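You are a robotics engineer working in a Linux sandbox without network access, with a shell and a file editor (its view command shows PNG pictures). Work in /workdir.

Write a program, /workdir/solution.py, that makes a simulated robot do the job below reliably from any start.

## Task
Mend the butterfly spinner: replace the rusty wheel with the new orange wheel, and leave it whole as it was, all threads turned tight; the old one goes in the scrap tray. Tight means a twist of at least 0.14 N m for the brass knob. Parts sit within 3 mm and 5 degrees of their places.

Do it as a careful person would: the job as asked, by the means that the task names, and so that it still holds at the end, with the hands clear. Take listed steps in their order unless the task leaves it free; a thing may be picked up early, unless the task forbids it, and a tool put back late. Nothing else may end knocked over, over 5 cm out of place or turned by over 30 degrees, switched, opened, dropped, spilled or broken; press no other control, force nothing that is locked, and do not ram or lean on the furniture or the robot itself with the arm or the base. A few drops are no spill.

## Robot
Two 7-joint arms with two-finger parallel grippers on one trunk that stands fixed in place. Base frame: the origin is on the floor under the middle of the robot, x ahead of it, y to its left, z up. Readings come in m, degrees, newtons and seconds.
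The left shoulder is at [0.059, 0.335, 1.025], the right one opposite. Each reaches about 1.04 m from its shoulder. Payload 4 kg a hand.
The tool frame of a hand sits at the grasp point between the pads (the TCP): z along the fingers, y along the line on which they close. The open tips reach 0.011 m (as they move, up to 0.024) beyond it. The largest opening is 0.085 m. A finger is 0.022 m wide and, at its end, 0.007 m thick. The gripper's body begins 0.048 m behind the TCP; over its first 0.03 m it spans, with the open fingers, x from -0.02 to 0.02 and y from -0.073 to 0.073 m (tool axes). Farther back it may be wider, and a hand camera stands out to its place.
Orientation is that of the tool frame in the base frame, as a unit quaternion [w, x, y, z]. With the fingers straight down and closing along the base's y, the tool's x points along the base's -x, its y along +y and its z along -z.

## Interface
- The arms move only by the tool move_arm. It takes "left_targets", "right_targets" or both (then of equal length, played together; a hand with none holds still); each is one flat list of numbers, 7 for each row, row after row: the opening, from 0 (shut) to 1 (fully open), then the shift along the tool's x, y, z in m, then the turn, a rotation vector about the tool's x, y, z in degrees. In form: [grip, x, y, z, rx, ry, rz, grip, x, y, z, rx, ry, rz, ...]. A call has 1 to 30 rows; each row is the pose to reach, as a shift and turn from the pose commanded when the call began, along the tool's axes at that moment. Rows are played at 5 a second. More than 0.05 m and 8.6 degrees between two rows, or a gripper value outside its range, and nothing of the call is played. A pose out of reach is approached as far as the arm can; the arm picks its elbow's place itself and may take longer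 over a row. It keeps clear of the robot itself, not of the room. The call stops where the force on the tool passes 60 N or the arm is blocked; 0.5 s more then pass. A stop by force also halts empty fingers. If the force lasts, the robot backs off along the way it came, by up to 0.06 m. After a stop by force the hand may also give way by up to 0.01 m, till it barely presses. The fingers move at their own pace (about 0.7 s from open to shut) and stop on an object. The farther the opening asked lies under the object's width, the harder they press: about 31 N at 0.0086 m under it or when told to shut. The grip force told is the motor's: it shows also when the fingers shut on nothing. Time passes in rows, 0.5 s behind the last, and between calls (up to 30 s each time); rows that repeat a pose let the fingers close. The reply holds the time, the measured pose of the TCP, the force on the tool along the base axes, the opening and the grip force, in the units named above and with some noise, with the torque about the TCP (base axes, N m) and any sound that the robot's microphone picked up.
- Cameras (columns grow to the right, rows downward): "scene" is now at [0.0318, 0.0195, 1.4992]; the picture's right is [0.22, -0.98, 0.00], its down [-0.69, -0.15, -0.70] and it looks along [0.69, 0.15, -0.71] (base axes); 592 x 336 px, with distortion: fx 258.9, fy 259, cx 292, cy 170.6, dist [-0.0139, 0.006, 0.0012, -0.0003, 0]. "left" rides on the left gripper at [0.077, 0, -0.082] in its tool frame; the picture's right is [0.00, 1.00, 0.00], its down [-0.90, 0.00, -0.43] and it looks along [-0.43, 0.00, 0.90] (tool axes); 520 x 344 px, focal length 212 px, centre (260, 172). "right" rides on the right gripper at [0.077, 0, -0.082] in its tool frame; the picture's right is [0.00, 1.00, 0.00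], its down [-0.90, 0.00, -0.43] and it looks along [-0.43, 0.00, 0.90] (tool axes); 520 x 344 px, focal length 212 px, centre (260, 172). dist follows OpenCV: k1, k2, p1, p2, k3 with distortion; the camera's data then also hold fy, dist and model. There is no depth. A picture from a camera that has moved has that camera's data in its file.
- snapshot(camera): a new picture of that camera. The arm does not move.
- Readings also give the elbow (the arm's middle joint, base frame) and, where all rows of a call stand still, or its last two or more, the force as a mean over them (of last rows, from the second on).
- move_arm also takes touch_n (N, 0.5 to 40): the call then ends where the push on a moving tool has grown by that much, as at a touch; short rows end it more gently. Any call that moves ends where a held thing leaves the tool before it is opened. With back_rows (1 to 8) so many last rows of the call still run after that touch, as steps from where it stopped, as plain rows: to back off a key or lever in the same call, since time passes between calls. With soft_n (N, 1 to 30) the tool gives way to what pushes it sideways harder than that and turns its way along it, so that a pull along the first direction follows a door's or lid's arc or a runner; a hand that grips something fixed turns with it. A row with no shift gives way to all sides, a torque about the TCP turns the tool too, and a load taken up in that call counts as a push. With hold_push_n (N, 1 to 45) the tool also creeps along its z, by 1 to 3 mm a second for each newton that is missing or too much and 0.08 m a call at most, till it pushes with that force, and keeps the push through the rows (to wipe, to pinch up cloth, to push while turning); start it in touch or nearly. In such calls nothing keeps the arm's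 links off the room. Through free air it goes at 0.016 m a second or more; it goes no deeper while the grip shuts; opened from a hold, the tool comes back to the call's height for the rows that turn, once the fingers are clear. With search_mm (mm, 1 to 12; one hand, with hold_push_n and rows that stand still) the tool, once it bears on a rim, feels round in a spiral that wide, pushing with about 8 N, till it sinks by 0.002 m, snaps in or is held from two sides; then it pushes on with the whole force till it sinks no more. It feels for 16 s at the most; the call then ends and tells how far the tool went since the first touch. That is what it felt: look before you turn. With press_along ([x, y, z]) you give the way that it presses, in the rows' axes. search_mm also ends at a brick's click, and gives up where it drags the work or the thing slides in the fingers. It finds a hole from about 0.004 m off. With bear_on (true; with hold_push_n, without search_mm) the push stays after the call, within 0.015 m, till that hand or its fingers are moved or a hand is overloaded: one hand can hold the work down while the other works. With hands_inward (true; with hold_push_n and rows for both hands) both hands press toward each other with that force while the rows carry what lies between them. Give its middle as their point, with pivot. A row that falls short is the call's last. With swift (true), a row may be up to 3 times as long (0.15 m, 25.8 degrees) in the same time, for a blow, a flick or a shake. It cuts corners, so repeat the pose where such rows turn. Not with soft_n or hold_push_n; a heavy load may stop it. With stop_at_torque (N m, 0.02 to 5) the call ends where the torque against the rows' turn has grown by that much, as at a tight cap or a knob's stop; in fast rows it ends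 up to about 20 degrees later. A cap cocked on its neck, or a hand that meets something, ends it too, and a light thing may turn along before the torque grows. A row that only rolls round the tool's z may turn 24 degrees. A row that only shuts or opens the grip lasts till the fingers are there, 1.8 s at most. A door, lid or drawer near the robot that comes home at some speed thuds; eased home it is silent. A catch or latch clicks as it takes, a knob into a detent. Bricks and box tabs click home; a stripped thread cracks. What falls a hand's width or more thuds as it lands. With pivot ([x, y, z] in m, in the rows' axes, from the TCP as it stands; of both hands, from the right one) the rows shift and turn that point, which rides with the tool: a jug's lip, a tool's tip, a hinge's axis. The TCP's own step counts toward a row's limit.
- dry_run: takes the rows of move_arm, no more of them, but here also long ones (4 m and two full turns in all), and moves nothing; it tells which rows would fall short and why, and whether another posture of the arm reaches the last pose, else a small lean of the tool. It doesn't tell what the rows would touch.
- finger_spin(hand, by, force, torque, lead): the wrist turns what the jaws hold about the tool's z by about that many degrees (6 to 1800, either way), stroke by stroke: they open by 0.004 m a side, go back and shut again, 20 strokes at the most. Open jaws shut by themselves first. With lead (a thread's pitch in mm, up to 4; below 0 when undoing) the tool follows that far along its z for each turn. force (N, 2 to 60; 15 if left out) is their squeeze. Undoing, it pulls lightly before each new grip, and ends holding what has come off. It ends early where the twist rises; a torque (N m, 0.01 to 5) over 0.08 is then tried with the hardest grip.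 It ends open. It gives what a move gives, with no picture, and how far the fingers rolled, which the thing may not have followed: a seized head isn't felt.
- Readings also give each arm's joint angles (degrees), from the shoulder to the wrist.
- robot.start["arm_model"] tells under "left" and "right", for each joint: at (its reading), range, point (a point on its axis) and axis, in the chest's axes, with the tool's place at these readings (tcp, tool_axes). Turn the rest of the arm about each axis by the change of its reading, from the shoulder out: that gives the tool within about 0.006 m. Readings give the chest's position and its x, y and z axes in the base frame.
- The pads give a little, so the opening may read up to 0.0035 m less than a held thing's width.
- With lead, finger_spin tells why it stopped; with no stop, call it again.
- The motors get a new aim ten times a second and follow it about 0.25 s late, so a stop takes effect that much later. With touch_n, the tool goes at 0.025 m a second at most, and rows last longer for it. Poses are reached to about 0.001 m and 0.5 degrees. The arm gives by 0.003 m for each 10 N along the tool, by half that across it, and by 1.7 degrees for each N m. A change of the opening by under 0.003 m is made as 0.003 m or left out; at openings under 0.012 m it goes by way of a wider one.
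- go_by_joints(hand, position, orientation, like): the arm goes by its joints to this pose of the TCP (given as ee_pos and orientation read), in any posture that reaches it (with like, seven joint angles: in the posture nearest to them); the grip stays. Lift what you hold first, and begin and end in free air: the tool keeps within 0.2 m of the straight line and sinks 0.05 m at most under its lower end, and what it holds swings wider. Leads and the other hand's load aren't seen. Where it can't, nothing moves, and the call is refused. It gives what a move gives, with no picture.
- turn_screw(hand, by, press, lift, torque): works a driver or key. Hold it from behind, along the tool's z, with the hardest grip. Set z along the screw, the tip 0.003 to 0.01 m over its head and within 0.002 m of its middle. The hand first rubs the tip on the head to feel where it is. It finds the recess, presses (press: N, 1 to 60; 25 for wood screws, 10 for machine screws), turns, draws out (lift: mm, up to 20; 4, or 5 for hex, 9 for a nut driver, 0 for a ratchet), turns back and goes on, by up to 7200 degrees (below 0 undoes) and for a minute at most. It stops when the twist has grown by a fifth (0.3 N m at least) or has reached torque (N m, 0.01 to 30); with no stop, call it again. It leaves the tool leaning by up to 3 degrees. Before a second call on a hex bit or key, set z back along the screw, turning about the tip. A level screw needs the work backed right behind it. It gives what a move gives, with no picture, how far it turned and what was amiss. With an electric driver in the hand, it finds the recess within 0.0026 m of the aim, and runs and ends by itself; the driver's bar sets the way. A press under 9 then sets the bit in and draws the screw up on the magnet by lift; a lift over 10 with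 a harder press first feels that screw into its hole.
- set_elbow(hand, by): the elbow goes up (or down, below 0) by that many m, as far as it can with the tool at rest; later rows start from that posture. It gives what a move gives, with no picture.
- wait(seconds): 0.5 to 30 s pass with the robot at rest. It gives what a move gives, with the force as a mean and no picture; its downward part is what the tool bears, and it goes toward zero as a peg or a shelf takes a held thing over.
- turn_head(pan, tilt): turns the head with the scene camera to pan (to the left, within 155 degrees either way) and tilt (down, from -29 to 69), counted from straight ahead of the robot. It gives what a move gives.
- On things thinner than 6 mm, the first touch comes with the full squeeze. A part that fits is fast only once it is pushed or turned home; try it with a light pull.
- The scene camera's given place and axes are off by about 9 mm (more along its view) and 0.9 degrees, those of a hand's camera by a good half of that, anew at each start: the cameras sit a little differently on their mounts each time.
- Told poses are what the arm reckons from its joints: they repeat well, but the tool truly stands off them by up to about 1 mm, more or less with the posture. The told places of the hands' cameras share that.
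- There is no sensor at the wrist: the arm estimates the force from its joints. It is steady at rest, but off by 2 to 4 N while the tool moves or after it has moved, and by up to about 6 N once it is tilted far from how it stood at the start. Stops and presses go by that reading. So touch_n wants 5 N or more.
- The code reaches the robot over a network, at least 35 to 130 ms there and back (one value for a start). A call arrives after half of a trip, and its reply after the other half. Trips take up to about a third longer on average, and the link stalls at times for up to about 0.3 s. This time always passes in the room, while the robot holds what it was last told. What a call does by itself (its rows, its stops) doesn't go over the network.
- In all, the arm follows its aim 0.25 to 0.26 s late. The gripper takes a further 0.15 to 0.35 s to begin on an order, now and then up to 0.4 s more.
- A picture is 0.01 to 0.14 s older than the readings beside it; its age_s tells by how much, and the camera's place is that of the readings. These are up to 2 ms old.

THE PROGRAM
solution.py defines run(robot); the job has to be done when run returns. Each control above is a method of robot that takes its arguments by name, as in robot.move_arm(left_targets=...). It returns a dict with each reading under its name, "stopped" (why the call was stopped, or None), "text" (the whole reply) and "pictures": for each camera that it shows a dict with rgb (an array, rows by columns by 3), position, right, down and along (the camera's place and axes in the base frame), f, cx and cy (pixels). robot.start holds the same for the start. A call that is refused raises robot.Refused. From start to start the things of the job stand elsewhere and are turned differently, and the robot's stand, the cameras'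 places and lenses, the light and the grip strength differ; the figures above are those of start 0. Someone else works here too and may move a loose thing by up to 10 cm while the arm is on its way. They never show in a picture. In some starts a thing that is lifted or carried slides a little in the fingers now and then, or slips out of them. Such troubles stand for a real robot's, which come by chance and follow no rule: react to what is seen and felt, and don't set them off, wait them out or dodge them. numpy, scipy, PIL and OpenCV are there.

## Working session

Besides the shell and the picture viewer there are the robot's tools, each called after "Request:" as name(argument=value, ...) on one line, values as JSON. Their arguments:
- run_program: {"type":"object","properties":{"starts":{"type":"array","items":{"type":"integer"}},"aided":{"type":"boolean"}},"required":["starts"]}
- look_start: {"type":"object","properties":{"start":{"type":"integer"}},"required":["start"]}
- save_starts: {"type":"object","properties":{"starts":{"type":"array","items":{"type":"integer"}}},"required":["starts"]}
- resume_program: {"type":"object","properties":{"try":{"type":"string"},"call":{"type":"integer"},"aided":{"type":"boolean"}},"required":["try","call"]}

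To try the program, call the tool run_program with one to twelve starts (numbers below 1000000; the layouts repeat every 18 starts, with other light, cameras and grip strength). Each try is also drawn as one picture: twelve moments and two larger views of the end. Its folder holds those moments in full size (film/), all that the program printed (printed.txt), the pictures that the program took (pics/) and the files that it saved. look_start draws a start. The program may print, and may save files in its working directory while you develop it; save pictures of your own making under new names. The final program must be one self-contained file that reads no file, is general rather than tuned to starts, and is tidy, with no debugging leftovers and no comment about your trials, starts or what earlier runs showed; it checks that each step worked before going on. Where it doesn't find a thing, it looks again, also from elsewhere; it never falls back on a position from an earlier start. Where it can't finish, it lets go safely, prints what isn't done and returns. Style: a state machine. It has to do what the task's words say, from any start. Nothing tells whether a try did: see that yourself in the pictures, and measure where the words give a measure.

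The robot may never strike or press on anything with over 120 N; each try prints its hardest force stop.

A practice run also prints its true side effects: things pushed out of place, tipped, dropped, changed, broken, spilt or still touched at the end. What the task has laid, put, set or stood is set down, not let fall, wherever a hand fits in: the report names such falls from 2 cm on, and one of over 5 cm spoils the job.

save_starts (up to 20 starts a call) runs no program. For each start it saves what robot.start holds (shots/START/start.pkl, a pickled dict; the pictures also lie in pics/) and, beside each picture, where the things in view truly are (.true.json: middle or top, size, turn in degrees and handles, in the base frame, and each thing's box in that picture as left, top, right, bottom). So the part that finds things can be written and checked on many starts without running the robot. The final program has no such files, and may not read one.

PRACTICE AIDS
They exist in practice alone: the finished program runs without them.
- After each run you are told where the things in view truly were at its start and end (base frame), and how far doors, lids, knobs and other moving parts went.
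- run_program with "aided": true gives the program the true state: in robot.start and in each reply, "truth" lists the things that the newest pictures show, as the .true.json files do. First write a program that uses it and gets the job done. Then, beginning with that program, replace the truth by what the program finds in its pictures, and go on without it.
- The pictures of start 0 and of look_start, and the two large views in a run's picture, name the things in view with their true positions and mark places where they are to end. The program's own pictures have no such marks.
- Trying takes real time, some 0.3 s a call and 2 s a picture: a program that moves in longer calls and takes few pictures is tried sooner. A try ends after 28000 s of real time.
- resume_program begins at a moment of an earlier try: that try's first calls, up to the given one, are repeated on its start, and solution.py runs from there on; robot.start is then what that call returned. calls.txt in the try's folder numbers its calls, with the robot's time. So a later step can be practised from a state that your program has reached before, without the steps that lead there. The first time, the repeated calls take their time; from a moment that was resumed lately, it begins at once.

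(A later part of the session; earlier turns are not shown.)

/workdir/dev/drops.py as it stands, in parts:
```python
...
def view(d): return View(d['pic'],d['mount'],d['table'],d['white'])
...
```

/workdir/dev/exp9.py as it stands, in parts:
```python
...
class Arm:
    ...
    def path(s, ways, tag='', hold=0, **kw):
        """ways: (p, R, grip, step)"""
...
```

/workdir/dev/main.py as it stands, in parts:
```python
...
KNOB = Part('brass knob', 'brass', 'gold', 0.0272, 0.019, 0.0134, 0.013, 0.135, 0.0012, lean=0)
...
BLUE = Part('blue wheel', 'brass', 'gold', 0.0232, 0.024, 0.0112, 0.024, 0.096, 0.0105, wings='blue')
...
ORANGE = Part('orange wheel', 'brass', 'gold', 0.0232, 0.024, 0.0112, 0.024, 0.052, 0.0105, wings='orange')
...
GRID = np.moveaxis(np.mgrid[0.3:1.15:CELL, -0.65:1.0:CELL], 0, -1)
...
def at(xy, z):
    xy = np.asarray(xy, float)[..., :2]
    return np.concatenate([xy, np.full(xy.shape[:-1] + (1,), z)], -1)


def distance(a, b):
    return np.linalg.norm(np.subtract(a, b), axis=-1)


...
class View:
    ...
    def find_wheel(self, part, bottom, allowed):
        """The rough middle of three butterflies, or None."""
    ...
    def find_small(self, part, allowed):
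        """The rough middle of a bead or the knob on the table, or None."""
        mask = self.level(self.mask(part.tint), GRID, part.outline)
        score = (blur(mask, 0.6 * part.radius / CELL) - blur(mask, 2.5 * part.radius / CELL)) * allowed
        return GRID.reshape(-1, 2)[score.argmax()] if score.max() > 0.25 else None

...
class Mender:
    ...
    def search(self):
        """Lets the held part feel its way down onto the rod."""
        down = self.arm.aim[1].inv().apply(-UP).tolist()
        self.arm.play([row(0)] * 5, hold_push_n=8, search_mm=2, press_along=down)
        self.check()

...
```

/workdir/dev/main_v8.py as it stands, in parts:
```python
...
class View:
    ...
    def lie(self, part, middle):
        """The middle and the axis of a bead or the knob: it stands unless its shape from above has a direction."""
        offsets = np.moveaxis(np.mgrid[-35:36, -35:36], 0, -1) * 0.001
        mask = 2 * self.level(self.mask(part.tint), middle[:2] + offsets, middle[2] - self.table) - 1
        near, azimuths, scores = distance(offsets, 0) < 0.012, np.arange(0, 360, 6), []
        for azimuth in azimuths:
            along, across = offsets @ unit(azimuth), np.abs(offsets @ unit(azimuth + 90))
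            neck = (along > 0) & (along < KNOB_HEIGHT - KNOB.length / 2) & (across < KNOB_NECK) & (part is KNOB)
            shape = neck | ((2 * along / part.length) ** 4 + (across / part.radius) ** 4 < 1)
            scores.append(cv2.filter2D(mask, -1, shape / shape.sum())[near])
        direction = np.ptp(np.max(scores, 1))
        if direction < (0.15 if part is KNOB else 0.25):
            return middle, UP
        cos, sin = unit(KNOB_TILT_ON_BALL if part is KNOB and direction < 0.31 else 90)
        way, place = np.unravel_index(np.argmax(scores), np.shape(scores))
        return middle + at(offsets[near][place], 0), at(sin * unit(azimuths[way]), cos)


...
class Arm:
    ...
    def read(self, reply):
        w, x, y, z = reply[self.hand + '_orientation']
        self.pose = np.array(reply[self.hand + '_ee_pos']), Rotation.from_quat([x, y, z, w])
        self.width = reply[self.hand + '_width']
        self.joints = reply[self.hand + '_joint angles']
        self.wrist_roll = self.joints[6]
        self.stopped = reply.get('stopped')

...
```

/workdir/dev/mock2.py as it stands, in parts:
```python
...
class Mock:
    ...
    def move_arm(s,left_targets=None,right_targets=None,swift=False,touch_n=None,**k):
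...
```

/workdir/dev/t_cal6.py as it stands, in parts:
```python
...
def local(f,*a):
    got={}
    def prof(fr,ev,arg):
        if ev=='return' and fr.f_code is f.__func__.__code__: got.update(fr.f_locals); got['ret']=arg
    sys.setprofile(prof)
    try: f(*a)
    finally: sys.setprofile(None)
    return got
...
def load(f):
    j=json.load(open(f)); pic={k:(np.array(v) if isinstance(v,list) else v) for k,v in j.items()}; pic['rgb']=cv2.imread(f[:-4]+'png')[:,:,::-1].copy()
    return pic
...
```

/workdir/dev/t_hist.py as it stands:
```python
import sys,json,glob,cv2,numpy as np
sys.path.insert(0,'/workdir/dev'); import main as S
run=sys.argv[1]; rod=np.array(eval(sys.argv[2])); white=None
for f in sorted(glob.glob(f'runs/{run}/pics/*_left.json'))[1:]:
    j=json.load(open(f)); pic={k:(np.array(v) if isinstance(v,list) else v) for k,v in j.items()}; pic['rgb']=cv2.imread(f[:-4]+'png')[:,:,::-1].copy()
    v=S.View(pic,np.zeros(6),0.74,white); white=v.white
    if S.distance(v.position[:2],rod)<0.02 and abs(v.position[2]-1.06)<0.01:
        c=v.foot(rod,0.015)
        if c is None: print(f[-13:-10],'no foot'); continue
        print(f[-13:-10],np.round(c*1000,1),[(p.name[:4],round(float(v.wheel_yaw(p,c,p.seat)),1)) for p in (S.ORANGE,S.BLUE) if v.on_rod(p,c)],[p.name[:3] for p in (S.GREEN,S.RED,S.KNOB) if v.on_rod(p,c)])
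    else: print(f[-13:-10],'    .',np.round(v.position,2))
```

```bash
cd /workdir && cat > dev/t_lie6.py <<'EOF'
import sys; sys.path.insert(0,'/workdir/dev')
from t_cal6 import local
from drops import *
res={}
for r in sorted(glob.glob('runs/01[24569]_*')+glob.glob('runs/02[145]_*')+glob.glob('runs/018_*')):
    try: vs=pickle.load(open(f'{r}/views.pkl','rb'))
    except Exception: continue
    for d in vs:
        if d['held'] or d['white'] is None or d['state'] not in ('FETCH','PARK','RESCUE',None) or d['rod'] is None: continue
        V=view(d)
        if V.position[2]>1.1: continue
        t=d['truth'].get(KNOB.name)
        c=V.find_small(KNOB,(distance(GRID,V.position[:2])<0.09)&(distance(GRID,d['rod'])>0.1))
        if c is None: continue
        if t:
            if distance(c,t['centre'][:2])>0.015 or t['centre'][2]>0.765: continue
            k=int(round(t['tilt']/30)*30)
        else:
            if d['truth']: continue
            if any(V.find_wheel(p,0,distance(GRID,c)<0.02) is not None for p in (BLUE,ORANGE)): continue
            k=-1
        g=local(V.lie,KNOB,at(c,V.table+KNOB.outline)); v=g['direction']
        res.setdefault((k,bool(V.position[2]<0.95)),[]).append(v)
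        if (k in (0,-1) and v>0.07) or (k>0 and v<0.22): print(r[5:],d['tag'],d['state'],k,round(v,3),np.round(V.position[:2]-c,3),round(V.position[2],2),flush=True)
for k in sorted(res): print(k,len(res[k]),np.percentile(res[k],[0,10,50,90,100]).round(3))
EOF
timeout 570 python3 dev/t_lie6.py
```

```text
015_start203 159 FETCH -1 0.183 [0.003 0.004] 0.92
015_start204 118 FETCH -1 0.136 [ 0.006 -0.004] 0.92
016_start108 104 RESCUE 120 0.203 [-0.041  0.003] 1.06
016_start108 143 RESCUE 120 0.188 [-0.042  0.001] 1.06
016_start112 90 RESCUE -1 0.409 [-0.051  0.012] 1.05
016_start119 255 RESCUE 0 0.084 [0.058 0.002] 1.06
018_start300 151 FETCH -1 0.19 [ 0.005 -0.   ] 0.91
018_start301 244 RESCUE -1 0.417 [-0.072  0.009] 1.06
018_start301 255 PARK -1 0.4 [-0.044 -0.02 ] 1.06
018_start301 265 RESCUE -1 0.413 [-0.038 -0.027] 1.06
018_start303 116 PARK -1 0.137 [-0.044  0.077] 1.06
018_start303 150 FETCH -1 0.131 [-0.045  0.077] 1.06
018_start303 152 FETCH -1 0.117 [-0.008  0.088] 0.91
018_start303 167 FETCH -1 0.157 [-0.006  0.002] 0.91
018_start307 133 FETCH -1 0.121 [-0.009  0.089] 0.93
018_start310 118 FETCH -1 0.182 [-0.005  0.001] 0.91
018_start313 151 FETCH -1 0.152 [0.007 0.002] 0.92
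019_start396 161 FETCH -1 0.175 [0.002 0.001] 0.91
019_start397 195 FETCH -1 0.078 [0.045 0.04 ] 1.05
019_start399 97 PARK -1 0.083 [-0.031  0.083] 1.06
019_start399 131 FETCH -1 0.079 [-0.034  0.082] 1.06
019_start399 133 FETCH -1 0.237 [0.006 0.089] 0.92
019_start401 148 FETCH -1 0.188 [0.005 0.003] 0.92
019_start402 118 FETCH -1 0.154 [ 0.002 -0.004] 0.92
019_start403 148 FETCH -1 0.172 [0.001 0.   ] 0.92
019_start406 71 PARK -1 0.072 [-0.018  0.082] 1.06
019_start406 118 FETCH -1 0.145 [-0.     0.001] 0.92
019_start406 259 FETCH -1 0.175 [-0.    -0.089] 0.92
019_start406 288 FETCH -1 0.084 [-0.018  0.08 ] 1.06
019_start407 118 FETCH -1 0.15 [-0.002 -0.003] 0.92
021_start7021 164 FETCH -1 0.111 [-0.034  0.083] 1.06
021_start7021 166 FETCH -1 0.375 [0.005 0.088] 0.91
024_start406 71 PARK -1 0.077 [-0.02   0.081] 1.06
024_start406 118 FETCH -1 0.167 [ 0.004 -0.001] 0.91
024_start406 482 FETCH -1 0.077 [-0.052 -0.057] 0.92
025_start20004 118 FETCH -1 0.15 [0.005 0.004] 0.91
025_start20023 151 FETCH -1 0.187 [-0.003  0.005] 0.92
025_start20080 118 FETCH -1 0.157 [ 0.002 -0.001] 0.91
025_start20099 118 FETCH -1 0.154 [ 0.001 -0.005] 0.92
025_start20118 154 FETCH -1 0.168 [0.009 0.007] 0.91
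025_start20156 161 FETCH -1 0.13 [ 0.002 -0.   ] 0.91
025_start20156 187 FETCH -1 0.172 [-0.029  0.084] 0.91
025_start20175 148 FETCH -1 0.162 [-0.003  0.   ] 0.91
(-1, False) 150 [0.02  0.028 0.044 0.066 0.417]
(-1, True) 78 [0.017 0.021 0.033 0.175 0.375]
(0, False) 15 [0.019 0.02  0.032 0.05  0.084]
(0, True) 3 [0.014 0.016 0.024 0.024 0.024]
(90, False) 14 [0.36  0.383 0.4   0.434 0.439]
(120, False) 6 [0.188 0.195 0.23  0.244 0.247]
```

```bash
cd /workdir && cat > dev/t_lie7.py <<'EOF'
import sys; sys.path.insert(0,'/workdir/dev')
from t_cal6 import local
from drops import *
res={0:[],1:[]}
for r in sorted(glob.glob('runs/01[234569]_*')+glob.glob('runs/02[145]_*')+glob.glob('runs/018_*')):
    try: vs=pickle.load(open(f'{r}/views.pkl','rb'))
    except Exception: continue
    for i,d in enumerate(vs):
        if d['state']=='SCREW' and i>2 and vs[i-1]['state']=='FETCH' and vs[i-2]['state']=='FETCH':
            for k in (0,1):
                V=view(vs[i-1-k]); 
                c=V.find_small(KNOB,distance(GRID,view(vs[i-1]).position[:2])<0.02)
                if c is None: continue
                v=local(V.lie,KNOB,at(c,V.table+KNOB.outline))['direction']; res[k].append(v)
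                if v>0.07: print(r,vs[i-1-k]['tag'],k,v,np.round(V.position[:2]-c,3))
for k in res: print(k,len(res[k]),np.percentile(res[k],[0,10,50,90,100]).round(3))
EOF
timeout 570 python3 dev/t_lie7.py
```

```text
0 51 [0.014 0.02  0.028 0.037 0.043]
1 51 [0.019 0.024 0.041 0.053 0.059]
```

```bash
cd /workdir && python3 - <<'EOF'
p='/workdir/dev/main_v8.py'; s=open(p).read()
old="if direction < (0.15 if part is KNOB else 0.25):"
assert old in s
open(p,'w').write(s.replace(old,"if direction < (0.1 if part is KNOB else 0.25):"))
EOF
diff dev/main_v7.py dev/main_v8.py; awk 'length>120' dev/main_v8.py | wc -l
cat > solution.py <<'EOF'
def run(robot):
    def show(tag, r):
        print(tag, 'stopped:', r.get('stopped'), '| rolled', r.get('fingers rolled'), '| pos', r['left_ee_pos'], '| width', r['left_width'],
              '| torque', r['left_wrist_torque'], '| wrist', r['left_joint angles'][6])
    show('start', robot.start)
    show('grip', robot.move_arm(left_targets=[0, 0, 0, 0, 0, 0, 0] * 3))
    for k in range(4):
        r = robot.move_arm(left_targets=[0, 0, 0, 0, 0, 0, 0.5, 0, 0, 0, 0, 0, 0, 1.0] + [0, 0, 0, 0, 0, 0, 1.0] * 3)
        show(f'+{k + 1} deg', r)
        if abs(r['left_wrist_torque'][2]) > 0.3:
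            break
    robot.move_arm(left_targets=[1, 0, 0, 0, 0, 0, 0] * 3)
    robot.move_arm(left_targets=[1, 0, 0, -0.04, 0, 0, 0, 1, 0, 0, -0.08, 0, 0, 0])
EOF
```

```text
339c339,344
<         x = np.r_[np.zeros(6), guess, self.table]
---
>         def fingers_seen(mount):
>             self.remount(mount)
>             return sum(self.finger_corner(finger_image, pose, side, 25)[1] for side in (-1, 1))
> 
>         mounts = [np.r_[0, 0, depth, 0, 0, 0] for depth in (0, -0.007, 0.007, -0.014, 0.014, -0.021, 0.021)]
>         x = np.r_[max(mounts, key=fingers_seen), guess, self.table]
348c353
<             x = least_squares(misfit, x, x_scale=1e-3).x
---
>             x = x + least_squares(lambda step: misfit(x + step), np.zeros(9), x_scale=1e-3).x
350c355
<         return (x[:6], x[6:8], x[8]) if np.abs(x[:3]).max() < 0.025 and np.abs(x[3:6]).max() < 0.05 else None
---
>         return (x[:6], x[6:8], x[8]) if np.abs(x[:3]).max() < 0.03 and np.abs(x[3:6]).max() < 0.05 else None
422c427
<         if direction < (0.15 if part is KNOB else 0.25):
---
>         if direction < (0.1 if part is KNOB else 0.25):
0
```

Request:
resume_program(try="026_start30011", call=383)

```text
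start 30011: the program ran to its end; ended at 752 s after 4 calls; force stops 0; side effects: none; picture: runs/027_start30011/film.png
truly, at the start (base frame, m): cast iron spinner foot middle [0.674, 0.078, 0.812], turned -78.0 degrees; new orange wheel middle [0.719, 0.288, 0.756], turned 108.0 degrees; green bead middle [0.674, 0.078, 0.826], turned -78.0 degrees; blue wheel middle [0.688, 0.072, 0.85], turned -18.0 degrees; red bead middle [0.674, 0.078, 0.867], turned -78.0 degrees; brass knob middle [0.674, 0.078, 0.892], turned -78.0 degrees; rusty wheel middle [0.676, 0.061, 0.807], turned -78.0 degrees; spinner scrap top [0.698, -0.23, 0.744], turned -90.0 degrees
truly, at the end (base frame, m): cast iron spinner foot middle [0.674, 0.078, 0.812], turned -79.0 degrees; new orange wheel middle [0.688, 0.085, 0.808], turned 39.0 degrees; green bead middle [0.674, 0.078, 0.826], turned -82.0 degrees; blue wheel middle [0.688, 0.072, 0.85], turned -18.0 degrees; red bead middle [0.674, 0.078, 0.867], turned -81.0 degrees; brass knob middle [0.674, 0.078, 0.892], turned -85.0 degrees; rusty wheel middle [0.699, -0.25, 0.759], turned -102.0 degrees; spinner scrap top [0.698, -0.23, 0.744], turned -90.0 degrees; leaflet middle [0.978, -0.029, 0.873], turned -85.0 degrees; scrap tray middle [0.698, -0.23, 0.752], turned -90.0 degrees
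start stopped: the twist at the wrist rose to the torque asked for | rolled 0.0 | pos [0.6748, 0.0786, 0.8946] | width 0.0412 | torque [0.07, -0.07, -0.02] | wrist -29.4
grip stopped: None | rolled None | pos [0.6748, 0.0786, 0.8947] | width 0.0272 | torque [0.04, -0.06, 0.01] | wrist -29.4
+1 deg stopped: None | rolled None | pos [0.6748, 0.0786, 0.8947] | width 0.0272 | torque [0.05, -0.06, 0.45] | wrist -29.3
```

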